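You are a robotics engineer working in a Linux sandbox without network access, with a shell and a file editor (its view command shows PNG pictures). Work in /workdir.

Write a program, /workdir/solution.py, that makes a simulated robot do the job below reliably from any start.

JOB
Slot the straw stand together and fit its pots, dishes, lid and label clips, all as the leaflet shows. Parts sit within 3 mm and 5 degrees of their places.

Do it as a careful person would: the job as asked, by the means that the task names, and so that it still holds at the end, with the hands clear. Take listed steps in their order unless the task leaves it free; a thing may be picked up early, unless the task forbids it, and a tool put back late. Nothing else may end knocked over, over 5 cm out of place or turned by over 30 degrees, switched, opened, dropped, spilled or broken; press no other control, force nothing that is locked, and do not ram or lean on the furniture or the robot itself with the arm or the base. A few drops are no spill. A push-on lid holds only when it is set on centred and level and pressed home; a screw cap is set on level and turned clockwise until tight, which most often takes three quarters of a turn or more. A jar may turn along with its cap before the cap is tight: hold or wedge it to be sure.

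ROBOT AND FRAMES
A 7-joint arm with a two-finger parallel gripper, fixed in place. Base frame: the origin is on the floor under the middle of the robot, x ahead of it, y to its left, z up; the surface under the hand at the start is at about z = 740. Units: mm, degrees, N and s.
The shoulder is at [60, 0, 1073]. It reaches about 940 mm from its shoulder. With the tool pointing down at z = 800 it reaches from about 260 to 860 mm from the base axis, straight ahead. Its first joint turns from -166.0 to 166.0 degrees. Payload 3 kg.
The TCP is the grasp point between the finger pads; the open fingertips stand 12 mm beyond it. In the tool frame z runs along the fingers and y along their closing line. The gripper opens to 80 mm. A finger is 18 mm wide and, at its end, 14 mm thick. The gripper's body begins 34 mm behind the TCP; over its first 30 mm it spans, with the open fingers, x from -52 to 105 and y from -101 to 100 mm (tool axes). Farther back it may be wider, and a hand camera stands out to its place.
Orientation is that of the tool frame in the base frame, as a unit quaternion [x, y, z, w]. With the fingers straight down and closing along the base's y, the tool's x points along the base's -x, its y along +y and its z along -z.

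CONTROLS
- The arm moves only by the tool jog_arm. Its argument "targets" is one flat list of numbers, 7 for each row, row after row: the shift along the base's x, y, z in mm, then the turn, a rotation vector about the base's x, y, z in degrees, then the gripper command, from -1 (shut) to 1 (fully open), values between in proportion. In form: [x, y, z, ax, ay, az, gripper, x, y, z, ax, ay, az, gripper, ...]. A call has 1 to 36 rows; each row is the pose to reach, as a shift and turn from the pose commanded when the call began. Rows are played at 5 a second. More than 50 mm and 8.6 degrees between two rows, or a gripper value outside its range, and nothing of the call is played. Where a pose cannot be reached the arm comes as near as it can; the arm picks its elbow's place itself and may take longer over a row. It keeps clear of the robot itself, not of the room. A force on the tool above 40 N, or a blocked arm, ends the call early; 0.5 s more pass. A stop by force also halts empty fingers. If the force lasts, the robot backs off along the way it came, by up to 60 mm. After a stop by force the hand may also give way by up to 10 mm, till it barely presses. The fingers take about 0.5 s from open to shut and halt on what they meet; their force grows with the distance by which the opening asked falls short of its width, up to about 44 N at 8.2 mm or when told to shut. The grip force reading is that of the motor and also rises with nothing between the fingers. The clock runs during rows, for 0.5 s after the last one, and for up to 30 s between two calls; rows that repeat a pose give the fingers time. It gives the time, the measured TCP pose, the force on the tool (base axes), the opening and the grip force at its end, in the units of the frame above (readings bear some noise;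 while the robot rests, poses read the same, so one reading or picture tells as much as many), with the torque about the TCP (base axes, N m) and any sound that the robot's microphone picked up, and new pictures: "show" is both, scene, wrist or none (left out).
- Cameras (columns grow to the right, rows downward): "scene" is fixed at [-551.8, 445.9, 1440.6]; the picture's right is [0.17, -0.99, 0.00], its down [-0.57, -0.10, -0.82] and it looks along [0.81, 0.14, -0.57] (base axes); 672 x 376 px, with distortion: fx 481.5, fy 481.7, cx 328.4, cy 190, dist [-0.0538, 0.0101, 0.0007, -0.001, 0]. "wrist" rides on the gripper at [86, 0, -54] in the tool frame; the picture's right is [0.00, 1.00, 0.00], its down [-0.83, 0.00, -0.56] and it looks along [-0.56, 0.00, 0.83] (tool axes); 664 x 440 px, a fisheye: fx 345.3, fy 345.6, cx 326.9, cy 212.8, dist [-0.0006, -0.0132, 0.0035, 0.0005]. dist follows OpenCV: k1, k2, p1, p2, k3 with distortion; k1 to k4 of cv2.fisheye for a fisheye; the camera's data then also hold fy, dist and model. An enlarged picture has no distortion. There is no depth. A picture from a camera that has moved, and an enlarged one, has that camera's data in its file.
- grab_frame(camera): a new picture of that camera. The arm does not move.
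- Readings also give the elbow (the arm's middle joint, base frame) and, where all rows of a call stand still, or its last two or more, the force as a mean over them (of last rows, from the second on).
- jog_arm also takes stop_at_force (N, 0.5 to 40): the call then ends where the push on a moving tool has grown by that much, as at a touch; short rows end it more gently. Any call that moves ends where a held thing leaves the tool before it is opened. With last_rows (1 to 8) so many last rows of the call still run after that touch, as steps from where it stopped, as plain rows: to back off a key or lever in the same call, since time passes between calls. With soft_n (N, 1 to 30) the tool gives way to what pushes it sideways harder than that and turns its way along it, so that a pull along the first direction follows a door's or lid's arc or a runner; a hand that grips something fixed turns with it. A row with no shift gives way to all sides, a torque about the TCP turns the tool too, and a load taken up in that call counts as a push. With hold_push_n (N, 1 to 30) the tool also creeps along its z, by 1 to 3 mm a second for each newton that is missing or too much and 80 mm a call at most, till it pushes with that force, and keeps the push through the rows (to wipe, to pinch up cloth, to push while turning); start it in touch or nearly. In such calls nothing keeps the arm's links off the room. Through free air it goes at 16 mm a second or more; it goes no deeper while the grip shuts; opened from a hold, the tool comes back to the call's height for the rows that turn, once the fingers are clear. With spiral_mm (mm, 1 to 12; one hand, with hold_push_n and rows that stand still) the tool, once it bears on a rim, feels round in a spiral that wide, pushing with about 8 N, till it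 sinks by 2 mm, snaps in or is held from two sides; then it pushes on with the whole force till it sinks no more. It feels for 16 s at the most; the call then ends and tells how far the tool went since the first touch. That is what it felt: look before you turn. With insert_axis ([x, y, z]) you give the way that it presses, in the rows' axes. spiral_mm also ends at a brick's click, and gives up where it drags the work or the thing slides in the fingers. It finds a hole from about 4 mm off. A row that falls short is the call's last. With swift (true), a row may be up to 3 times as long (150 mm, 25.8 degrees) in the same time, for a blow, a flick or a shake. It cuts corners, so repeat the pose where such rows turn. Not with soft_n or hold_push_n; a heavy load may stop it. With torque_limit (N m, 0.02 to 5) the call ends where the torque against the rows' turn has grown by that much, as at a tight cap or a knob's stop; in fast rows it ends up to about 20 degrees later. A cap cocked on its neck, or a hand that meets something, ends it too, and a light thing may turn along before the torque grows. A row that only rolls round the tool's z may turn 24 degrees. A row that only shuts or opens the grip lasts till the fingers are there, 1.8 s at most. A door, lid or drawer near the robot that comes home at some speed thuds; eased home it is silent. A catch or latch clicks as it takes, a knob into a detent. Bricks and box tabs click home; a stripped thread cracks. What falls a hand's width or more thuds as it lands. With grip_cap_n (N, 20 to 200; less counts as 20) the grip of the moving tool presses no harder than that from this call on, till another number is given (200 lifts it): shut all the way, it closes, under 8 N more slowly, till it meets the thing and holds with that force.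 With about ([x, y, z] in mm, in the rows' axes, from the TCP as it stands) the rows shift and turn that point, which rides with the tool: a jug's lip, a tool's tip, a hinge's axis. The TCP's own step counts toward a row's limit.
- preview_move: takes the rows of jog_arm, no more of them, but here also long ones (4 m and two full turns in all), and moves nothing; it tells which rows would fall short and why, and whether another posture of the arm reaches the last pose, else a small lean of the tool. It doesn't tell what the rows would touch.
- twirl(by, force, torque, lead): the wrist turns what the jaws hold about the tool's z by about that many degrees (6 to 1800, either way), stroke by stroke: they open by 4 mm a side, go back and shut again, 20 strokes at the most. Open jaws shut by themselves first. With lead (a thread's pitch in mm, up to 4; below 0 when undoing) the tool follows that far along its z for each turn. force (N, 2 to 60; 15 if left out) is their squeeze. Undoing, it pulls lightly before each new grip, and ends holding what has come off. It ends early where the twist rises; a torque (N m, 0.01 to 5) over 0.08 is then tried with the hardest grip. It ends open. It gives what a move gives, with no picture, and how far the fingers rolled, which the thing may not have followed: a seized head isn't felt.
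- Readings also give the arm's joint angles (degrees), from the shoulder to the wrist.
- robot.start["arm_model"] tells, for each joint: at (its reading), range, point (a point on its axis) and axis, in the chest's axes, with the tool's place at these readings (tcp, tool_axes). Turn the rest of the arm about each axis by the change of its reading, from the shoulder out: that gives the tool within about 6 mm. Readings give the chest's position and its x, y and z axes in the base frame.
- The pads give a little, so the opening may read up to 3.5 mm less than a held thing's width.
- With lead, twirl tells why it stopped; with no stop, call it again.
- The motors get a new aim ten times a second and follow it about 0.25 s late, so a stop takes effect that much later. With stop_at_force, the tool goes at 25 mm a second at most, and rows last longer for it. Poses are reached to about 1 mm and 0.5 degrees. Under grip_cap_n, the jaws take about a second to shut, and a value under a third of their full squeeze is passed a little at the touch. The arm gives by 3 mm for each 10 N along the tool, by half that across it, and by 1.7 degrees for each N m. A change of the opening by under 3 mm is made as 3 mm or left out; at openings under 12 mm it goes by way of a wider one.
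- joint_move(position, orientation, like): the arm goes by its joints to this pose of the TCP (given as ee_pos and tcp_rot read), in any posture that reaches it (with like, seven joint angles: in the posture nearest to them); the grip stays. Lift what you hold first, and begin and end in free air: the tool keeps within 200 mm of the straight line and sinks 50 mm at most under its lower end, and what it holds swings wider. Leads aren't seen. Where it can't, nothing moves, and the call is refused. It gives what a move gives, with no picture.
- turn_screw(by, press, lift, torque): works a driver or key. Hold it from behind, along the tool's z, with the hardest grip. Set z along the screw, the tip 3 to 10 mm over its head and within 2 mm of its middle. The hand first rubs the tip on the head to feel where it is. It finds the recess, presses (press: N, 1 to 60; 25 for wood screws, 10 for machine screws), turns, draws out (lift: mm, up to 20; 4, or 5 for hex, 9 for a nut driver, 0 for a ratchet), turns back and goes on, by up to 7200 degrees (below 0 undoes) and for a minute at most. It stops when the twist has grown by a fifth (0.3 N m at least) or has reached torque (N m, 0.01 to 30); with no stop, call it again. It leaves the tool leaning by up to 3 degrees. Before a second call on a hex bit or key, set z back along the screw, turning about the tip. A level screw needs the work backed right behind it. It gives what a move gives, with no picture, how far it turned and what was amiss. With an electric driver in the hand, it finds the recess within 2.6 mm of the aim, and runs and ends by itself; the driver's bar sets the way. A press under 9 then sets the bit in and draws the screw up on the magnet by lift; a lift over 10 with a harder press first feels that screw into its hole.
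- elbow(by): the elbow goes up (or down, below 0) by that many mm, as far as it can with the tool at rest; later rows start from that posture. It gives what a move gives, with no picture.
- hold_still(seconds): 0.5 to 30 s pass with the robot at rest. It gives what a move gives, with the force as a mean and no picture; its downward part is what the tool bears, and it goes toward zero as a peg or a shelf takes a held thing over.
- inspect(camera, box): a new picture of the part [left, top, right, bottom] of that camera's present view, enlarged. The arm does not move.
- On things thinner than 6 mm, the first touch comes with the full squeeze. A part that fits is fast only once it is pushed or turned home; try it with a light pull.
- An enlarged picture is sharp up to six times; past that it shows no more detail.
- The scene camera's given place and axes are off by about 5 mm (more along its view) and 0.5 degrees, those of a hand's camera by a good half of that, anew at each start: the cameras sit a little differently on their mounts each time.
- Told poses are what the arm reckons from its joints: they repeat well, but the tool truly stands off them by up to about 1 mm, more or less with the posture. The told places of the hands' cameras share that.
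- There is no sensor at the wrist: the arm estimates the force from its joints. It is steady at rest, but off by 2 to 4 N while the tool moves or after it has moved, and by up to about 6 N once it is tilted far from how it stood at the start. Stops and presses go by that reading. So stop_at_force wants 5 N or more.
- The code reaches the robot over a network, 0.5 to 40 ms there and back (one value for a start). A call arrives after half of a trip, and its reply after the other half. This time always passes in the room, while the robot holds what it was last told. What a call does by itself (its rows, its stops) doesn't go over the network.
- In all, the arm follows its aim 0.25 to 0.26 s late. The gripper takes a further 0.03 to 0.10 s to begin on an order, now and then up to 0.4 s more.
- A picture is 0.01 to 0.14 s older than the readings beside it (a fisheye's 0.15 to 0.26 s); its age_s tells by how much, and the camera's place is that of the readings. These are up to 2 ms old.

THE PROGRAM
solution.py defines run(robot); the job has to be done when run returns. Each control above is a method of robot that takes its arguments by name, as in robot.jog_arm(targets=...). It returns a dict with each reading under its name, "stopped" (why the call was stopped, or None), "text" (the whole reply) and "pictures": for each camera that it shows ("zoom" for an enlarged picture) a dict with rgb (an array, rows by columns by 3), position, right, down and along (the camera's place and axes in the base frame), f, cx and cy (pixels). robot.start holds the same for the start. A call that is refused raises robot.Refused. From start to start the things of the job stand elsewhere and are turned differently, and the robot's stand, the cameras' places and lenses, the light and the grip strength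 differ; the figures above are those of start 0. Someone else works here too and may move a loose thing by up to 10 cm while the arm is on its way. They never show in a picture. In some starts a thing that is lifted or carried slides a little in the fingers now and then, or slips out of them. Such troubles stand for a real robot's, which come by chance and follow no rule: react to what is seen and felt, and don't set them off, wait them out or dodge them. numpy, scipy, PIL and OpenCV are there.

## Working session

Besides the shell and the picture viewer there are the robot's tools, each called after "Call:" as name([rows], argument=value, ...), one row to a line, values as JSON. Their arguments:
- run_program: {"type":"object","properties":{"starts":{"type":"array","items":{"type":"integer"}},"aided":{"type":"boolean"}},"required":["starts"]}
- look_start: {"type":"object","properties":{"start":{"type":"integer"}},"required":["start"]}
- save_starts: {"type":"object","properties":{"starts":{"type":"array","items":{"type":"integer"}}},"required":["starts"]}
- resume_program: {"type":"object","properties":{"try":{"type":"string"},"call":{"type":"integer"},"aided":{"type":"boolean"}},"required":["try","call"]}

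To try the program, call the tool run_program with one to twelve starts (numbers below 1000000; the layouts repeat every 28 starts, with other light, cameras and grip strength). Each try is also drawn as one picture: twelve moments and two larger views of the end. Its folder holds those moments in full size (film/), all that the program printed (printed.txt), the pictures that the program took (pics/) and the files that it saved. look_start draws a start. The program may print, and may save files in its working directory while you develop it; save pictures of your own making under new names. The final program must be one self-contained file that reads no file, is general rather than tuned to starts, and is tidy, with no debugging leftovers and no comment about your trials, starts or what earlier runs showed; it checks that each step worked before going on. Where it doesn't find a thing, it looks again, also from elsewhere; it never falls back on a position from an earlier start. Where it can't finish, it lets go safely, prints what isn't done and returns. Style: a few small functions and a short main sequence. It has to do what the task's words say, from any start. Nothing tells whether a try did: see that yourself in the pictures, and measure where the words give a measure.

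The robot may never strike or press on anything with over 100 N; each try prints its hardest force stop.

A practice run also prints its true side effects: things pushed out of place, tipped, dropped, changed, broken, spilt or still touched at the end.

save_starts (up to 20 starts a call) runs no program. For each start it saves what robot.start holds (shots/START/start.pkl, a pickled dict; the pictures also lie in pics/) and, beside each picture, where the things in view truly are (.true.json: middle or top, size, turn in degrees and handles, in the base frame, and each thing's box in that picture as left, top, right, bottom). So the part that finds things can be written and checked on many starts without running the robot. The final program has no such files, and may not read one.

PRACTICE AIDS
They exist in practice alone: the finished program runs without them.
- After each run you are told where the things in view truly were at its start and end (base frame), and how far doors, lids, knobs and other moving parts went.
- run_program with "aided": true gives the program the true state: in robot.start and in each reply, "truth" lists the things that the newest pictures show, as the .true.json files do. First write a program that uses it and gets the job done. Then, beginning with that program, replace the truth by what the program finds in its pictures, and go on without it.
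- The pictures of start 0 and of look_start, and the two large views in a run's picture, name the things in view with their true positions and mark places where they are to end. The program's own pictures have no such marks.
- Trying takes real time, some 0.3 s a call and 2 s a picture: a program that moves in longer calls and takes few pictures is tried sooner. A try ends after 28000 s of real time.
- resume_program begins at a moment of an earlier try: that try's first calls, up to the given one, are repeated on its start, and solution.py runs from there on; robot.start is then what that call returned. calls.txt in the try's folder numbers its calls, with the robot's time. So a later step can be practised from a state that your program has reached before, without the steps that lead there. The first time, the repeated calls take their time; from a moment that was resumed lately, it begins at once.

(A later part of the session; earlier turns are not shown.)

```bash
cd /workdir && cat src/c_search.py src/d_arm.py
```

```text
# ---------------------------------------------------------------- searching for things

QUARTER_TURNS = nudge(np.c_[np.zeros((24, 3)), Rotation.create_group("O").as_rotvec(degrees=True)])


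@lru_cache(maxsize=None)
def sketch(shape, direction):
    """Eighty points of the outline as it is seen from about this direction."""
    edges = shape.seen_from(shape.middle + 350 * unit(np.array(direction) + 0.05))
    edges = edges[edges[:, 2].any(1)]
    return edges[np.linspace(0, len(edges) - 1, 80).astype(int)]


def unexplained(view, known, through):
    """Masks of the edges and of the areas that are not the known things'; their areas count by through."""
    edges, areas = np.ones((2, *view.rgb.shape[:2]), np.float32)
    for thing in known:
        placing = view.placing(thing)
        if view.shows(placing, thing.shape, -100):
            hull = cv2.convexHull(view.project(apply(placing, thing.shape.edges[:, 0])).astype(np.int32))
            lines = [hull]
            if through and thing.name != "leaflet":
                seen = visible_edges(view, thing, known)
                lines = list(view.project(apply(placing, seen[:, :1] + [[-1.5], [1.5]] * seen[:, 1:2])).astype(np.int32))
            cv2.fillPoly(edges, lines, 0)
            cv2.fillPoly(areas, [hull], through)
    return cv2.erode(edges, np.ones((5, 5))), areas


def evidence(views, colours, known, blurs, through=0.0):
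    """For each blur, a map of each view: new edges that border these colours (as doubled angles), and the colours."""
    levels = [{} for _ in blurs]
    for view in views:
        slopes = [cv2.Sobel(np.log(view.rgb + 20), cv2.CV_32F, *order) / 8 for order in ((1, 0), (0, 1))]
        doubled = ((slopes[0] + 1j * slopes[1]) ** 2).sum(2)
        alike = np.max([likeness(view.rgb, colour) for colour in colours], 0).astype(np.float32)
        edges, areas = unexplained(view, known, through)
        doubled *= cv2.dilate(alike, np.ones((5, 5))) * edges / (abs(doubled) + 0.03 ** 2)
        layers = np.dstack([doubled.real, doubled.imag, abs(doubled)]).astype(np.float32)
        for maps, blur in zip(levels, blurs):
            maps[view] = np.dstack([cv2.GaussianBlur(layers, (0, 0), blur), cv2.GaussianBlur(alike * areas, (0, 0), blur / 2)])
    return levels


def scores(shape, poses, maps):
    """How well the shape at each of the poses lies on the edges in the maps of the views."""
    total, count = np.zeros(len(poses)), np.zeros(len(poses))
    for view, image in maps.items():
        placings = inv(CAMERA.world(view)) @ poses
        chosen = np.flatnonzero(view.shows(placings, shape))
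        count[chosen] += 1
        for some in np.array_split(chosen, len(chosen) // 2000 + 1) if len(chosen) else ():
            placing = placings[some]
            eyes = np.round(4 * unit(inv(placing)[:, :3, 3] - shape.middle))
            directions, index = np.unique(eyes, axis=0, return_inverse=True)
            point, along, out = np.moveaxis(np.array([sketch(shape, tuple(d)) for d in directions])[index.ravel()], 2, 0)
            pixels, ahead, within = (view.project(apply(placing, p)) for p in (point, point + along, point - 3 * out))
            x, y = np.moveaxis(unit(ahead - pixels), 2, 0)
            found = sample(image, pixels)
            edge = found[..., 0] * (y * y - x * x) - found[..., 1] * 2 * x * y
            total[some] += edge.mean(1) * (0.3 + sample(image, within)[..., 3].mean(1))
    return total / (count + 0.3)


def climb(shape, poses, maps, pivot, spread, tries=40):
    """Improves each of the poses by ever smaller random steps about the pivot."""
    for size in 0.78 ** np.arange(8):
        steps = RANDOM.normal(size=(len(poses), tries, 6)) * spread * size * (np.arange(tries) > 0)[:, None]
        trials = poses[:, None] @ pivot @ nudge(steps * (RANDOM.random(steps.shape) < 0.7)) @ inv(pivot)
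        merit = scores(shape, trials.reshape(-1, 4, 4), maps).reshape(len(poses), -1)
        poses = trials[np.arange(len(poses)), merit.argmax(1)]
    return poses[np.argsort(-merit.max(1))]


def distinct(shape, poses, count):
    """The first poses that put the shape at different places."""
    kept = []
    while len(poses) and len(kept) < count:
        kept.append(poses[0])
        shift = norm(apply(poses, shape.corners[::4]) - apply(poses[0], shape.corners[::4]), axis=2)
        poses = poses[shift.mean(1) > 12]
    return np.array(kept)


def busiest(shape, spots, heights, maps):
    """The points, at these heights over the spots, round which the views agree on most new edges."""
    points = np.vstack([np.c_[spots, np.full(len(spots), TABLE_Z + height)] for height in heights])
    total, count = np.zeros(len(points)), np.zeros(len(points))
    for view, image in maps.items():
        pixels = view.project(apply(inv(CAMERA.world(view)), points))
        busy = cv2.GaussianBlur(image[..., 2] * (0.2 + image[..., 3]), (0, 0), shape.radius / 4)
        seen = view.clear(pixels, 10)
        total[seen] += np.sqrt(busy[tuple(pixels[seen, ::-1].astype(int).T)])
        count += seen
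    return points[np.argsort(-total / (count + 0.5))[:int(900 + (shape.radius / 3.5) ** 2)]]


def standing_pose(shape, colours, spots, yaws, views, known):
    """The likeliest pose of a shape that stands upright at one of the spots, and its score."""
    rough, fine = evidence(views, colours, known, (3.0, 1.2))
    middles = busiest(shape, spots, shape.middle[2:], rough)
    turns = [frame(yaw=yaw) @ frame(*-shape.middle) for yaw in np.arange(*yaws, np.clip(700 / shape.radius, 4, 14))]
    poses = (nudge(np.c_[middles, 0 * middles])[:, None] @ turns).reshape(-1, 4, 4)
    poses = distinct(shape, poses[np.argsort(-scores(shape, poses, rough))[:1500]], 16)
    poses = climb(shape, poses, fine, np.eye(4), (4, 4, 0, 0, 0, 250 / shape.radius))
    return poses[0], scores(shape, poses[:1], fine)[0]


def fallen_poses(shape, colour, spots, views, known, count=60000):
    """Likely poses of a shape that lies in any way, and on anything, at one of the spots."""
    levels = evidence(views, [colour], known, (6.0, 3.0, 1.2), through=0.4)
    middles = busiest(shape, spots, range(5, 160, 10), levels[0])
    middles = middles[(RANDOM.random(count) ** 2 * len(middles)).astype(int)]
    tilts = RANDOM.normal(size=(count, 6)) * (0, 0, 0, 1, 1, 0) * RANDOM.choice([0, 10, 40], (count, 1))
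    places = nudge(np.c_[middles, np.zeros((count, 2)), RANDOM.uniform(0, 360, count)])
    poses = places @ nudge(tilts) @ RANDOM.choice(QUARTER_TURNS, count) @ frame(*-shape.middle)
    poses[:, 2, 3] += np.maximum(TABLE_Z - apply(poses, shape.corners[::3])[..., 2].min(1), 0)
    poses = poses[np.argsort(-scores(shape, poses, levels[0]))[:4000]]
    for maps, kept, size, tries in zip(levels, (250, 60, 24), (10, 5, 2), (16, 30, 40)):
        spread = np.repeat([size, 70 * size / shape.radius], 3)
        poses = climb(shape, distinct(shape, poses, kept), maps, frame(*shape.middle), spread, tries)
    return distinct(shape, poses, 8)


def contrasts(views, place, start, end, outward):
    """How much the colour changes across each line from start to end, moved outward in steps, on the table's plane."""
    points = apply(place, (np.linspace(start, end, 40) + np.arange(80)[:, None, None] * outward).reshape(-1, 3))
    total, count = 0, 0
    for view in views:
        pixels = view.project(apply(inv(CAMERA.world(view)), points)).reshape(80, 40, 2)
        seen = view.clear(pixels, 20)[..., None] & (norm(pixels - view.centre, axis=2, keepdims=True) < 320)
        total += np.diff(np.log(sample(view.rgb, pixels) + 10), axis=0) * seen[1:] * seen[:-1]
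        count += seen[1:] * seen[:-1]
    return norm(np.median(total / np.maximum(count, 1), 1), axis=1)


def table_outline(views, points, bearing):
    """The table's corners, from the nearest long straight edges in front of and beside the points on it."""
    best = 0, None
    for yaw in bearing + np.arange(-45, 45):
        place = frame(z=TABLE_Z, yaw=yaw)
        (near, right, _), (far, left, _) = (end(apply(inv(place), points), 0) for end in (np.min, np.max))
        front = contrasts(views, place, (near, right, 0), (near, left, 0), (-4, 0, 0))
        best = max(best, (front.max(), place, (near - 4 * front.argmax(), far), (right, left)), key=lambda entry: entry[0])
    _, place, xs, ys = best
    sides = [contrasts(views, place, (xs[0], y, 0), (xs[0] + 350, y, 0), (0, step, 0)) for y, step in zip(ys, (-4, 4))]
    ys = [y + step * np.argmax(side > 0.1) for y, step, side in zip(ys, (-4, 4), sides)]
    return cv2.convexHull(apply(place, box(xs, ys, [0]))[:, :2].astype(np.float32))


# ---------------------------------------------------------------- the arm

SHOULDER = np.array([60.0, 0.0, 1073.0])
DOWN = frame(pitch=180)
SKID = 1.0  # how far the arm gives outward as it bears down on something


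def raised(pose, height):
    return frame(z=height) @ pose


def outward_of(pose):
    return unit((pose[:3, 3] - SHOULDER) * (1, 1, 0))


def nearer(pose, distance):
    return frame(*-distance * outward_of(pose)) @ pose


def to_polar(pose):
    """Radius, bearing and height of the tool, its turn from the bearing, and two angles of lean."""
    offset = pose[:3, 3] - SHOULDER
    _, _, sine, cosine = Rotation.from_matrix((pose @ DOWN)[:3, :3]).as_quat()
    yaw = np.degrees(2 * np.arctan2(sine, cosine))
    lean = difference(DOWN, frame(yaw=-yaw) @ pose)[3:5]
    return np.r_[norm(offset[:2]), heading(offset), pose[2, 3], (yaw - heading(offset) + 135) % 360 - 135, lean]


def from_polar(radius, bearing, height, turn, lean_x=0.0, lean_y=0.0):
    place = frame(*SHOULDER[:2], height, bearing) @ frame(radius, yaw=turn)
    return place @ nudge([0, 0, 0, lean_x, lean_y, 0]) @ DOWN


def wrist_of(pose):
    """Where the wrist is, seen from the shoulder; the arm stretches to 719 mm."""
    tool, outward = pose[:3, 2], outward_of(pose)
    return pose[:3, 3] - SHOULDER - 207 * tool - 88 * unit(outward - (outward @ tool) * tool)


def within_reach(pose):
    """Whether the arm gets the tool there with its elbow up and its wrist clear of its limits."""
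    wrist, tool, outward = wrist_of(pose), pose[:3, 2], outward_of(pose)
    stretch = norm(wrist)
    forearm = np.arcsin(wrist[2] / stretch) - np.arccos(min((stretch ** 2 + 47500) / (786 * stretch), 1)) - 0.21
    bend = np.degrees(forearm - np.arctan2(tool[2], tool @ outward))
    return 250 < stretch < 717 and bend > -15 and -100 < to_polar(pose)[3] < 190


def drawn_in(pose):
    """The pose, brought as much nearer as the arm's length asks."""
    return nearer(pose, max(norm(wrist_of(pose)) - 717, 0))


def leg(start, end):
    """Poses on a way round the arm's base from one polar place to another, with a halt at the end."""
    change = end - start
    length = norm([change[0], change[2], np.radians(change[1]) * max(start[0], end[0])])
    turn = abs(change[1] + change[3]) + norm(change[4:])
    count = int(max(length / 40, turn / 7.5)) + 1
    return [drawn_in(from_polar(*(start + change * min(k / count, 1)))) for k in range(1, count + 2)]


def straight(start, goal, step):
    """Poses on the straight way from start to goal, with a halt at the end."""
    change, pivot = difference(start, goal), frame(*start[:3, 3])
    count = int(max(norm(change[:3]) / step, norm(change[3:]) / 5)) + 1
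    return [pivot @ nudge(change * min(k / count, 1)) @ inv(pivot) @ start for k in range(1, count + 2)]


def wiggle(pose, radius):
    """Poses on a small level circle round a pose."""
    return [pose] + [frame(radius * np.cos(angle), radius * np.sin(angle)) @ pose for angle in np.arange(0, 8, 0.8)] + [pose]


class Arm:
    """Moves the hand and takes pictures; HAND.pose follows it."""

    def __init__(self, robot):
        self.robot, self.opening, self.moved = robot, 80.0, False
        self.bias = np.eye(4)
        self.read(robot.start)
        self.wide = self.view(robot.start["pictures"]["wrist"])

    def read(self, reply):
        self.reply, self.gap = reply, reply["finger_gap"]
        self.told = frame(*reply["ee_pos"])
        self.told[:3, :3] = Rotation.from_quat(reply["tcp_rot"]).as_matrix()
        HAND.pose = self.told @ self.bias

    def view(self, picture):
        view = View(picture, self.gap)
        self.bias, HAND.pose = inv(self.told) @ view.hand, view.hand
        return view

    def look(self, points=None):
        """The wrist camera's whole picture, or an enlarged one of these points."""
        if self.moved:
            self.moved = False
            self.read(self.robot.hold_still(seconds=0.5))
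        if points is None:
            return self.view(self.robot.grab_frame(camera="wrist")["pictures"]["wrist"])
        size = np.array(self.wide.rgb.shape[1::-1]) * (1, 0.85)
        pixels = np.clip(self.wide.project(apply(inv(CAMERA.world()), points)), 0, size)
        half = np.clip(np.ptp(pixels, axis=0).max() / 2 + 25, 60, size[1] / 2)
        middle = np.clip((pixels.min(0) + pixels.max(0)) / 2, half, size - half)
        corners = [int(value) for value in (*(middle - half), *(middle + half))]
        return self.view(self.robot.inspect(camera="wrist", box=corners)["pictures"]["zoom"])

    def follow(self, poses, **options):
        """Moves through the poses; tells why the move was stopped, if it was."""
        self.moved = True
        for first in range(0, len(poses), 22):
            rows = [[*difference(HAND.pose, pose), self.opening / 40 - 1] for pose in poses[first:first + 22]]
            try:
                self.read(self.robot.jog_arm(targets=np.ravel(rows).tolist(), **options))
            except self.robot.Refused:
                return "the arm fell short"
            if self.reply["stopped"]:
                return self.reply["stopped"]
        return None

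    def move(self, poses, **options):
        """Moves through the poses, where nothing should be in the way."""
        stopped = self.follow(poses, **options)
        if stopped:
            raise Mishap(stopped)

    def feel(self, poses, force):
        """Moves through the poses until something pushes back with this force."""
        stopped = self.follow(poses, stop_at_force=force)
        if stopped and "force" not in stopped:
            raise Mishap(stopped)

    def line(self, goal, step=25.0, **options):
        self.move(straight(HAND.pose, goal, step), **options)

    def lift(self, height):
        self.line(drawn_in(raised(HAND.pose, height)), 10)

    def travel(self, goal, floor):
        """Goes up till the tool is at floor or higher, across, and down to the goal."""
        stops = [to_polar(HAND.pose), to_polar(goal)]
        stops[1:1] = [np.r_[stop[:2], max(stop[2], floor), stop[3:]] for stop in stops]
        if abs(stops[0][1] - stops[-1][1]) > 12 or abs(stops[0][3] - stops[-1][3]) > 25:
            stops[2:2] = [np.r_[np.clip(stop[0], 480, 640), stop[1:4], np.clip(stop[4:], -20, 20)] for stop in stops[1:3]]
        self.move([pose for start, end in zip(stops, stops[1:]) if norm(end - start) > 0.5 for pose in leg(start, end)])

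    def unwind(self):
        """Brings the elbow back over the arm, high above the table, if it has wandered to a side."""
        if abs(self.reply["joint angles"][2]) > 70:
            _, bearing, _, turn = to_polar(HAND.pose)[:4]
            self.travel(from_polar(520, bearing, 1080, turn), 1080)
            state("winding", self)  #DBG
            with suppress(self.robot.Refused):
                self.read(self.robot.joint_move(position=self.reply["ee_pos"], orientation=self.reply["tcp_rot"],
                                                like=[bearing, 0, 0, 120, 0, 60, -turn]))
            state("unwound", self)  #DBG

    def grip(self, opening):
        """Drives the fingers to this opening, on the spot."""
        self.opening = float(np.clip(opening, 0, 80))
        if self.follow([HAND.pose] * 3):
            self.follow([HAND.pose] * 3)
```

```bash
cd /workdir && cat src/e_plan.py src/f_bench.py
```

```text
# ---------------------------------------------------------------- the parts and how to hold them

# A grip's pose is the tool's in the part's frame. A squeeze below 0 spreads the fingers inside the part.
# The hand comes from above, or else along the normal; it presses on by push mm before it shuts.
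Grip = namedtuple("Grip", "cost pose width squeeze normal push", defaults=(12.0, None, 0.0))
Plan = namedtuple("Plan", "cost grip goal drop seat", defaults=(0, None))  # let go by drop above the goal
NO_PLAN = Plan(np.inf, None, None)
WRIST = Shape([box((-85, 85), (-85, 85), (-80, 80))], spacing=10.0)


def grips(spots, closing, width, squeeze=12.0, sides=(0, 180)):
    """Grips from above at the spots (x, y, z, cost) that lean about the closing line; side 180 has the camera at +x."""
    return [Grip(cost + (lean / 15) ** 2 / 2 + abs(lean) / 20, frame(x, y, z, closing + side, lean) @ DOWN, width, squeeze)
            for x, y, z, cost in spots for side in sides for lean in range(-50, 51, 5)]


def all_round(spots, axis, width, step=10):
    """Grips for a fallen part, from all round the axis along which they close."""
    closing = {"x": frame(yaw=90), "y": frame(), "z": frame(roll=90)}[axis]
    turns = [closing @ frame(yaw=side, pitch=lean) @ DOWN for side in (0, 180) for lean in range(0, 360, step)]
    return [Grip(12 + norm(spot[:2]) / 40, frame(*spot) @ turn, width) for spot in spots for turn in turns]


def pinches(spots, leans=range(-45, 46, 15), depths=((10, 0), (6, 0.5), (4.5, 2), (3, 4)), push=2.0):
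    """Grips on the edges of a lying slab, at spots (x, from z, to z, cost); depths are the fingertips', with a cost."""
    found = []
    for (x, low, high, cost), (depth, shallow), askew in product(spots, depths, (0, 10, -10, 20, -20)):
        deeper, width = (high - low) * abs(np.sin(np.radians(askew))), (high - low) * np.cos(np.radians(askew))
        for face, side, lean in product((1, -1), (0, 180), leans) if depth + deeper < 19 else ():
            tip = frame(x, face * (4 - depth - deeper / 2), (low + high) / 2, roll=90 * face + askew)
            found.append(Grip(12 + cost + shallow + abs(askew) / 8 + abs(lean) / 60,
                              tip @ frame(yaw=side, pitch=lean) @ frame(9 * np.sign(lean), 0, -12),
                              width, 12.0, np.array([0, face, 0]), push))
    return found


def slot_pinches(x, low, high):
    """Pinches where the slab is too tall for the hand's span, with a finger's corner in a slot."""
    return pinches([(x, low, high, 6)], (45, -45), [(1.4, 0)], 4.5)


def panel_grips():
    """The usual grips, which let the camera see the near end, and those for a fallen panel."""
    usual = (grips([(18, 0, 66, 0), (18, 0, 73, 1.5), (24, 0, 79, 2), (36, 0, 84, 3)], 0, 8, sides=[180])
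             + grips([(12, 0, 66, 3), (12, 0, 73, 4.5), (-26, 0, 61, 5.5)], 0, 8, sides=[0]))
    spots = [(x, 0, z) for x, z in ((-54, 16), (-34, 42), (4, 62), (54, 84), (54, 50), (54, 12), (14, 12), (-24, 12))]
    return usual, all_round(spots, "y", 8, 15) + pinches([(-62.6, 0, 46, 1), (-13, 0, 76, 0)]) + slot_pinches(54, 0, 55)


def board_grips(height, slot):
    spots = [(x, 0, height - depth, (x - 40) / 10 + cost) for x in (40, 55, 70)
             for depth, cost in ((26, 0), (16, 1.5), (8, 3), (3, 4), (0, 5)) if depth < height / 2]
    usual = grips(spots, 0, 8, sides=[180]) + grips(np.array(spots) * (-1, 1, 1, 1), 0, 8, sides=[0])
    faces = all_round(box((-93, -70, -40, 40, 70, 93), [0], (4, 12, height - 12, height - 4)), "y", 8, 15)
    if height > 76:
        return usual, faces + slot_pinches(0, slot, height)
    return usual, faces + pinches([(x, 0, height, abs(x) / 40) for x in (-95, -60, -20, 20, 60, 95)])


def tub_grips(width, height, wall=3):
    sides = [(x, side * (width - wall) / 2, height - 5, 3 + abs(x) / 10) for side in (1, -1) for x in (0, 18, -18)]
    ends = [(side * (37 - wall / 2), y, height + rise, cost) for side in (1, -1)
            for y, rise, cost in ((0, -5, 4), (3.5, 3.5, 6), (-3.5, 3.5, 6))]
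    inside = [(0, 0, height + rise, cost) for rise, cost in ((-1, 0), (2, 0.5))]
    outside = [(x, 0, height - 10, 2 + abs(x) / 10) for x in (0, 18, -18)]
    lengthwise = [(0, y, height - 6, 8) for y in (0, 6, -6)]
    usual = (grips(inside, 90, 40, -9) + grips(outside, 0, width) + grips(lengthwise, 90, 74)
             + grips(sides, 0, wall) + grips(ends, 90, wall))
    levels, inset = (8, height - 8), width / 2 - 10
    rescues = (all_round(box((-24, 0, 24), [0], levels), "y", width - 2)
               + all_round(box([0], (-inset, 0, inset), levels), "x", 73)
               + all_round(box((-24, 24), (-inset, inset), [height / 2]), "z", height) * (height < 70))
    return [grip._replace(normal=np.array([0, 0, 1])) for grip in usual], rescues


def lid_grips():
    usual = [grip for closing in range(0, 180, 30)
             for grip in grips([(0, 0, z, abs(closing - 90) / 60 + z / 2 - 13) for z in (26, 28)], closing, 17.4)]
    return usual, (all_round(box((-26, 0, 26), [0], (3, 10, 17)), "y", 36)
                   + all_round(box([0], (-14, 0, 14), (3, 10, 17)), "x", 73.6))


def clip_grips():
    usual = grips([(x, 0, 28, abs(x) / 8) for x in (0, 16, -16)], 0, 14.6)
    return usual, (all_round(box((-22, 0, 22), [0], (7, 27)), "y", 14.6)
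                   + all_round(box([0], (-13, -10, 0, 10, 13), (1, 17, 33)), "x", 61.4, 5)
                   + all_round(box((-18, 0, 18), (-13, -10, 10, 13), [17]), "z", 34))


def stance(shape, pitch, roll):
    """The pose of a shape that is turned like this and set down at the origin."""
    turn = frame(pitch=pitch, roll=roll)
    return frame(*-rotate(turn, shape.middle)[:2], -rotate(turn, shape.corners)[:, 2].min()) @ turn


class Part(Thing):
    """A part of the stand. Its seat is its place on the base, into which it slides by entry mm.

    Its stances are the ways to set it down: upright first, then each a new grip away from the one before."""

    def __init__(self, name, shape, colour, ways, stances, seat, entry, press=0.0):
        super().__init__(name, shape, colour)
        self.grips, self.rescues = (list(some) for some in ways)
        self.stances = [[stance(shape, *turn) for turn in turns] for turns in [[(0, 0)], *stances]]
        self.seat, self.entry, self.press, self.source = seat, entry, press, None
        self.seats = [seat] + [seat @ frame(yaw=180)] * (name != "panel")
        self.drops = (0, 20, 26) if name == "medium board" else (0,)

    def distrust(self, failed):
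        """Makes the grips that are like a failed one dearer."""
        for some in self.grips, self.rescues:
            some[:] = [grip._replace(cost=grip.cost + 4 * (abs(grip.pose - failed.pose) < (0.2, 0.2, 0.2, 10)).all())
                       for grip in some]


def make_parts():
    """The parts in the leaflet's order. On the base, x is to the right and y to the back."""
    on_end, flat = [(90, 0), (-90, 0)], [(0, 90), (0, -90)]
    panel = "panel", panel_shape(), "brown", panel_grips(), [on_end[:1], flat]
    pot, dish = tub_shape(52, 100, 7.8, 1.2), tub_shape(36, 46, 5.5, 0.6)
    boards = (("tall", 120, 45.5, 54, 90), ("medium", 66, 33.5, -8, 66), ("low", 36, 18.5, -54, 36))
    sides = (("green", -42), ("yellow", 42))
    lid_stances = [(0, 35), (0, -35), (50, 0), (-50, 0)], [(0, 119), (0, -119)]
    return ([Part(*panel, frame(x, 0, 8, 90), 10) for x in (0, -84, 84)]
            + [Part(f"{size} board", board_shape(height, slot), "wood", board_grips(height, slot), [on_end, flat],
                    frame(0, y, 18), entry) for size, height, slot, y, entry in boards]
            + [Part(f"{colour} pot", pot, colour, tub_grips(52, 100), [flat + on_end], frame(x, 23, 18), 120) for colour, x in sides]
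            + [Part("dish", dish, "white", tub_grips(36, 46), [flat + on_end], frame(x, -31, 18), 66) for _, x in sides]
            + [Part("lid", lid_shape(), "brown", lid_grips(), lid_stances, frame(-42, -31, 56), 28, press=20)]
            + [Part(f"{colour} clip", clip_shape(), colour, clip_grips(), [flat], frame(x, 54, 126), 12, press=15)
               for colour, x in sides])


def opening_for(grip):
    return min(grip.width + grip.squeeze, 80)


def backed_off(grip, pose, distance):
    """The tool at this distance along its way to or from a part at this pose."""
    tool = pose @ grip.pose
    way = unit((0, 0, 1) - tool[2, 1] * tool[:3, 1]) if grip.normal is None else rotate(pose, grip.normal)
    return frame(*distance * way) @ tool


def clearance(shape, pose, others):
    """How far a shape at this pose stays from the table and the other (shape, pose) pairs, up to 10 mm."""
    points, middle = apply(pose, shape.edges[:, 0]), apply(pose, shape.middle[None])
    least = min(apply(pose, shape.corners)[:, 2].min() - TABLE_Z, 10)
    for other, place in others:
        if least > -2 and norm(apply(place, other.middle[None]) - middle) < shape.radius + other.radius + 10:
            local = apply(inv(place), points)
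            near = ((local > other.corners.min(0) - 10) & (local < other.corners.max(0) + 10)).all(1)
            if near.any():
                back = apply(inv(pose) @ place, other.edges[:, 0])
                least = min(least, other.distance(local[near]).min(), shape.distance(back).min())
    return least


def hand_cost(part, grip, pose, others, rise=25):
    """The cost of having the open hand round the part at this pose; infinite where it can't be."""
    tool = pose @ grip.pose
    lean = np.degrees(np.arccos(np.clip(-tool[2, 2], -1, 1)))
    if lean > 72 or not (within_reach(tool) and within_reach(raised(tool, rise))):
        return np.inf
    hand, near = hand_shape(round(opening_for(grip)), True), [(part.shape, pose)] + others
    room = clearance(hand, tool, near)
    for back, up in ((15, 0), (35, 0), (35, 30), (35, 60)) if pose[2, 2] < 0.99 else ():
        room = min(room, clearance(hand, raised(backed_off(grip, pose, back), up), near)) if room > 1.8 else room
    if room > 1.8 and grip.squeeze < 0:
        room = min(room, clearance(hand_shape(grip.width + 2), tool, others) + 1)
    if room <= 1.8 or clearance(WRIST, frame(*SHOULDER + wrist_of(tool), to_polar(tool)[1]), others) < 0:
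        return np.inf
    return max(4.5 - room, 0) / 2 + max(norm(wrist_of(tool)) - 700, 0) / 5 + max(lean - 45, 0) / 6


def plan_move(part, choice, start, goals, others, drops=(0,)):
    """The best of a choice of grips to take the part from start to one of the goals, or NO_PLAN."""
    best = NO_PLAN
    for grip in sorted(choice, key=lambda grip: grip.cost):
        if grip.cost >= best.cost:
            break
        upright_enough = [goal for goal in goals if goal[2, :3] @ grip.pose[:3, 2] < -0.3]
        cost = grip.cost + hand_cost(part, grip, start, others) if upright_enough else np.inf
        for drop, goal in product(drops, upright_enough):
            if cost + drop / 5 < best.cost:
                total = cost + drop / 5 + hand_cost(part, grip, raised(goal, drop), others, part.entry + 8)
                if total < best.cost:
                    best = Plan(total, grip, goal, drop)
    return best


# ---------------------------------------------------------------- keeping track of the things

ON_TABLE = (np.eye(4), (5, 5, 0.3, 0.05, 0.05, 5))
# How far a thing may be off its believed pose, as a rule and at the most:
STANDING = (2, 2, 0.3, 0.05, 0.05, 2), (5, 5, 0.1, 0.01, 0.01, 3)
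HELD = (1, 0.4, 1, 0.5, 1, 0.5), (5, 0.7, 5, 0.5, 6, 0.5)
SEATED = (1.5, 1.5, 2, 1.5, 1.5, 1), (2, 2, 8, 2, 3, 1)
FOUND = 0.3  # the least score of a search that counts
SEEN, SURE = 0.55, 0.75  # the least share of its outline that shows a thing: where it is expected, and elsewhere


def corners_of(*things):
    return np.vstack([apply(thing.world(), thing.shape.corners) for thing in things])


def middle_of(thing):
    return apply(thing.world(), thing.shape.middle[None])[0]


def level(thing):
    """A level frame at the thing's middle, in the thing's own frame."""
    return inv(thing.world()) @ frame(*middle_of(thing))


def spots_round(middle, radius, step=10):
    grid = np.mgrid[-radius:radius:step, -radius:radius:step].reshape(2, -1).T
    return middle[:2] + grid[norm(grid, axis=1) < radius]


class Bench:
    """The arm, and what is known of the things on the table."""

    def __init__(self, robot):
        self.arm, self.parts, self.things = Arm(robot), make_parts(), []
        self.grip = self.site = self.table = None
        self.base = Thing("base", base_shape(), "wood")
        self.leaflet = Thing("leaflet", leaflet_shape(), "white")
        self.rests = [Thing(f"{kind} rest", rest_shape(), "black") for kind in ("panel", "board")]
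        for k, part in enumerate(self.parts[:6]):
            part.parent, part.pose = self.rests[k // 3], frame(0, 52 - 52 * (k % 3), 8)
        scene = robot.start["pictures"]["scene"]
        eye, along = np.array(scene["position"]), np.array(scene["along"])
        self.bearing = heading(eye + along * (TABLE_Z - eye[2]) / along[2] - SHOULDER)

    def group(self, thing):
        return [thing] + [part for part in self.parts if part.parent is thing]

    def others(self, *things):
        return [(other.shape, other.world()) for other in self.things if other not in things]

    def inland(self, spots):
        """How far the spots are from the table's edge."""
        return np.array([cv2.pointPolygonTest(self.table, spot, True) for spot in spots])

    @contextmanager
    def foreseen(self, part, base_pose=None):
        """For planning: the table as it will be when it is this part's turn."""
        earlier = self.parts[:self.parts.index(part)]
        before = [(thing, thing.pose, thing.parent) for thing in [self.base] + earlier]
        self.base.pose = self.base.pose if base_pose is None else base_pose
        for other in earlier:
            other.pose, other.parent = other.seat, self.base
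        yield
        for thing, pose, parent in before:
            thing.pose, thing.parent = pose, parent

    def held(self):
        return [part for part in self.parts if part.parent is HAND]

    def holds(self):
        """Whether the fingers stand as they do on the gripped part."""
        return abs(self.arm.gap - self.grip.width) < min(4.5, 0.7 * self.grip.width)

    def floor(self, goal):
        """The tool's height from which on the hand and its load pass over everything."""
        top = corners_of(*(thing for thing in self.things if thing not in self.held() + [self.leaflet]))[:, 2].max()
        load = np.vstack([hand_shape(80, True).corners] + [apply(part.pose, part.shape.corners) for part in self.held()])
        return max(top, TABLE_Z + 100) + 25 - min(rotate(pose, load)[:, 2].min() for pose in (HAND.pose, goal, DOWN))

    def travel(self, goal):
        self.arm.travel(goal, self.floor(goal))

    def sweep(self, radius, shift):
        """Pictures of the whole table, and spots all over it."""
        views = []
        for bearing in self.bearing + shift + np.arange(-48, 49, 16):
            self.arm.travel(from_polar(radius, bearing, 1110, 90, -12, 24), 1050)
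            views.append(self.arm.look())
        spots = spots_round(SHOULDER, 1150)
        offsets = spots - SHOULDER[:2]
        return views, spots[(norm(offsets, axis=1) > 300) & (abs(heading(offsets.T) - self.bearing) < 62)]

    def search(self, thing, views, spots, least=FOUND):
        """Looks for an upright thing together with what stands on it; tells whether it was found."""
        group = self.group(thing)
        shown = [member for member in group if member not in self.rests] or group
        shape = merged(*((t.shape, tuple((np.eye(4) if t is thing else t.pose).ravel())) for t in shown))
        known = [other for other in self.things if other not in group]
        reach, yaws = (1150, self.bearing + np.array([-50, 50])) if thing is self.leaflet else (960, (0, 360))
        spots = spots[norm(spots - SHOULDER[:2], axis=1) < reach]
        pose, merit = standing_pose(shape, {member.colour for member in shown}, spots, yaws, views, known)
        log("search", thing.name, np.round([merit], 2), to_polar(pose)[:3].round(), round(heading(pose[:, 0]) - self.bearing))  #DBG
        if merit < least:
            return False
        thing.pose, thing.parent, self.things = pose, None, known + group
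        return True

    def find(self, things, views, spots):
        """Finds each of the things, from elsewhere where these views don't show it."""
        for thing in things:
            places = [(540, -3), (660, 13)]
            while not self.search(thing, views, spots, least=0.15 if thing is self.leaflet else FOUND):
                if not places:
                    raise Mishap(f"the {thing.name} is not to be seen")
                views, spots = self.sweep(*places.pop())

    def calibrate(self):
        """Finds how the camera sits on the hand, from pictures of the base from all sides."""
        radius, bearing = to_polar(self.base.world())[:2]
        views = []
        for height, turn in ((1000, 180), (900, 180), (900, 90), (900, 0), (900, -90)):
            self.travel(from_polar(min(radius, 760), bearing, height, turn))
            views.append(self.arm.look(corners_of(self.base)))
        freedom = {self.base: ON_TABLE, CAMERA: (np.eye(4), (3, 3, 3, 0.4, 0.4, 0.4))}
        share = fit([self.base], freedom, views, self.things, (8, 6, 5, 4, 3, 2, 1.2, 0.8, 0.5, 0.4, 0.4))
        note("calibrated", share, difference(LENS, CAMERA.pose), views[2], [self.base], self)  #DBG
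        return share > 0.7

    def survey(self):
        """Finds all things, and calibrates the camera on the way."""
        for radius, shift in ((600, 5), (560, 13), (640, -3)):
            CAMERA.pose, self.things = LENS, []
            views, spots = self.sweep(radius, shift)
            View.cast = chroma(np.median(np.vstack([view.rgb[20:280, 200:460] for view in views]), (0, 1)))
            self.find([*self.rests[::-1], self.base], views, spots)
            if self.calibrate():
                self.find([*self.rests, *self.parts[6:8], *self.parts[10:], self.leaflet, *self.parts[8:10]], views, spots)
                self.table = table_outline(views, corners_of(*self.things), self.bearing)
                return
        raise Mishap("the base is not to be seen clearly")

    def look_at(self, point, radius, turn):
        """Brings the camera over what lies within radius of the point, with the hand at this turn."""
        tool = from_polar(*to_polar(frame(*point))[:3], turn)
        slant = rotate(tool, np.array([-0.4, 0, 0.92]))
        pose = frame(*point - (tool @ LENS)[:3, 3]) @ tool
        distance = max(2.5 * radius, 170, (pose[2, 3] - self.floor(tool)) / slant[2])
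        if not self.held():
            self.arm.opening = 80
            self.arm.unwind()
        self.travel(frame(*-distance * slant) @ pose)

    def circle(self, point, radius, points=None):
        """Pictures from four sides: whole ones, or enlarged ones of the points."""
        turns, views = [-90, 0, 90, 180], []
        for turn in turns if to_polar(HAND.pose)[3] < 45 else turns[::-1]:
            self.look_at(point, radius, turn)
            views.append(self.arm.look(points))
        return views

    def settle(self, thing, views):
        """Roughly fits a thing that lies on the table, with what it carries."""
        return fit(self.group(thing), {thing: (level(thing), (5, 5, 0.1, 0.05, 0.05, 5))}, views, self.things, (5, 3, 2, 1.2))

    def refresh(self, view):
        """Follows up the things in view, in case one has been moved."""
        for thing in [t for t in self.things if not t.parent and t is not self.leaflet]:
            if view.shows(view.placing(thing), thing.shape, 30) and len(visible_edges(view, thing, self.things)) > 40:
                before = thing.pose
                share = self.settle(thing, [view])
                log("refresh", thing.name, round(share, 2), difference(before, thing.pose)[[0, 1, 5]])  #DBG
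                if share < SEEN:
                    found = self.search(thing, [view], spots_round(before[:3, 3], 130))
                    if not found or self.settle(thing, [view]) < max(share + 0.15, SEEN):
                        thing.pose = before
                    log("refreshed", thing.name, difference(before, thing.pose)[[0, 1, 5]])  #DBG

    def likeliest(self, part, poses, views):
        """Gives the part that one of the poses, each fitted anew, that the views bear out best; tells its share."""
        best, middle = (-np.inf, 0.0, poses[0]), frame(*part.shape.middle)
        for part.pose in poses:
            with suppress(Lost):
                share = fit([part], {part: (middle, (5, 5, 5, 5, 5, 5))}, views, self.things, (4, 2.5, 1.5, 1, 0.6, 0.4))
                apart = min(norm(middle_of(part) - middle_of(other)) for other in self.things) > 5
                if apart and corners_of(part)[:, 2].min() > TABLE_Z - 6:
                    best = max(best, (support(part, views, self.things), share, part.pose), key=lambda entry: entry[0])
                    log("pose", round(share, 2), round(support(part, views, self.things)), middle_of(part).round(), round(part.pose[2, 2], 2))  #DBG
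        _, share, part.pose = best
        return share

    def hunt(self, thing, wide):
        """Finds a thing again, however it lies: near where it was, or on the whole table."""
        near = np.r_[middle_of(thing)[:2], TABLE_Z + 30]
        views, spots = self.circle(near, 130), spots_round(near, 280)
        if thing in self.parts:
            thing.attach(None)
            self.things = [other for other in self.things if other is not thing]
        self.refresh(views[0])
        if wide:
            more, spots = self.sweep(600, RANDOM.uniform(-3, 13))
            views, spots = views + more, spots[(self.inland(spots) > -20) & (norm(spots - SHOULDER[:2], axis=1) < 900)]
        if not (self.locate(thing, views, spots) if thing in self.parts else self.search(thing, views, spots)):
            raise Lost(thing, f"the {thing.name} is not to be seen")

    def locate(self, part, views, spots):
        """Looks for a fallen part in the views and makes sure of it from close by; tells whether it was found."""
        before, middle = part.pose, frame(*part.shape.middle)
        guesses = [before, self.base.pose @ part.seat] + [part.source] * (part.source is not None)
        self.likeliest(part, [*fallen_poses(part.shape, part.colour, spots, views, self.things), *guesses], views)
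        close = self.circle(middle_of(part), part.shape.radius, corners_of(part))
        flips = [frame(), frame(yaw=180), frame(pitch=180), frame(roll=180)]
        share = self.likeliest(part, [part.pose @ middle @ flip @ inv(middle) for flip in flips], close)
        note("located", share, np.r_[middle_of(part), np.degrees(np.arccos(part.pose[2, 2]))], close[-1], [part], self)  #DBG
        if share < SURE:
            part.pose = before
            return False
        self.things.append(part)
        return True

    def measure(self, part):
        """Measures from close by where a loose part stands."""
        view, before = self.arm.look(corners_of(part)), part.pose
        share = refit_loose(part, level(part), STANDING, view, self.things)
        note("measured", share, difference(before, part.pose), view, [part], self)  #DBG
        if share < SEEN:
            part.pose = before
            raise Mishap("it is not where it was")

    def find_stand(self, views, without=None):
        """Measures where the stand is."""
        before = self.base.pose
        self.base.pose = frame(*before[:2, 3], TABLE_Z, heading(before[:, 0]))
        shown = [member for member in self.group(self.base) if member is not without]
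        share = refit(shown, self.base, np.eye(4), STANDING, views, self.things)
        note("stand", share, difference(before, self.base.pose)[[0, 1, 2, 5]], views[-1], self.group(self.base), self)  #DBG
        if share < SEEN:
            self.base.pose = before
            raise Lost(self.base, "the stand is not where it was")

    def sight(self, part, *others):
        """Measures how the part sits in the hand, in a picture that also shows the others."""
        view, before = self.arm.look(corners_of(part, *others)), part.pose
        if not self.holds():
            raise Mishap("it has slipped out")
        share = refit_loose(part, inv(part.pose), HELD, view, self.things)
        note("in hand", share, difference(before, part.pose), view, [part], self)  #DBG
        if share < 0.4:
            raise Mishap("it does not sit in the hand as it did")
        return view

    def is_home(self, part):
        """Whether the part, as it was last measured, sits in its seat."""
        middle = frame(*part.shape.middle)
        offs = [difference(self.base.pose @ seat @ middle, part.world() @ middle) for seat in part.seats]
        return any(norm(off[:2]) < 2.8 and abs(off[2]) < 2.4 and norm(off[3:]) < 4 for off in offs)

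    def check(self, part):
        """Makes sure that a part is home: in one picture, or else together with one from the other side."""
        turns = [to_polar(self.base.pose @ frame(yaw=yaw) @ DOWN)[3] for yaw in (55, 125)]
        part.attach(self.base)
        seat, views = min(part.seats, key=lambda seat: norm(difference(seat, part.pose))), []
        for turn in sorted(np.clip(turns, -100, 190), key=lambda turn: abs(turn - 45)):
            part.pose = seat
            self.look_at(middle_of(part), part.shape.radius, turn)
            views.append(self.arm.look(corners_of(part, self.base)))
            self.find_stand(views, part)
            share = refit([part], part, np.eye(4), SEATED, views, self.things)
            note("checked", share, difference(seat @ frame(*part.shape.middle), part.pose @ frame(*part.shape.middle)), views[-1], [part], self)  #DBG
            if share > SEEN and self.is_home(part):
                part.pose = seat
                return
        raise Mishap("it is not home")
```

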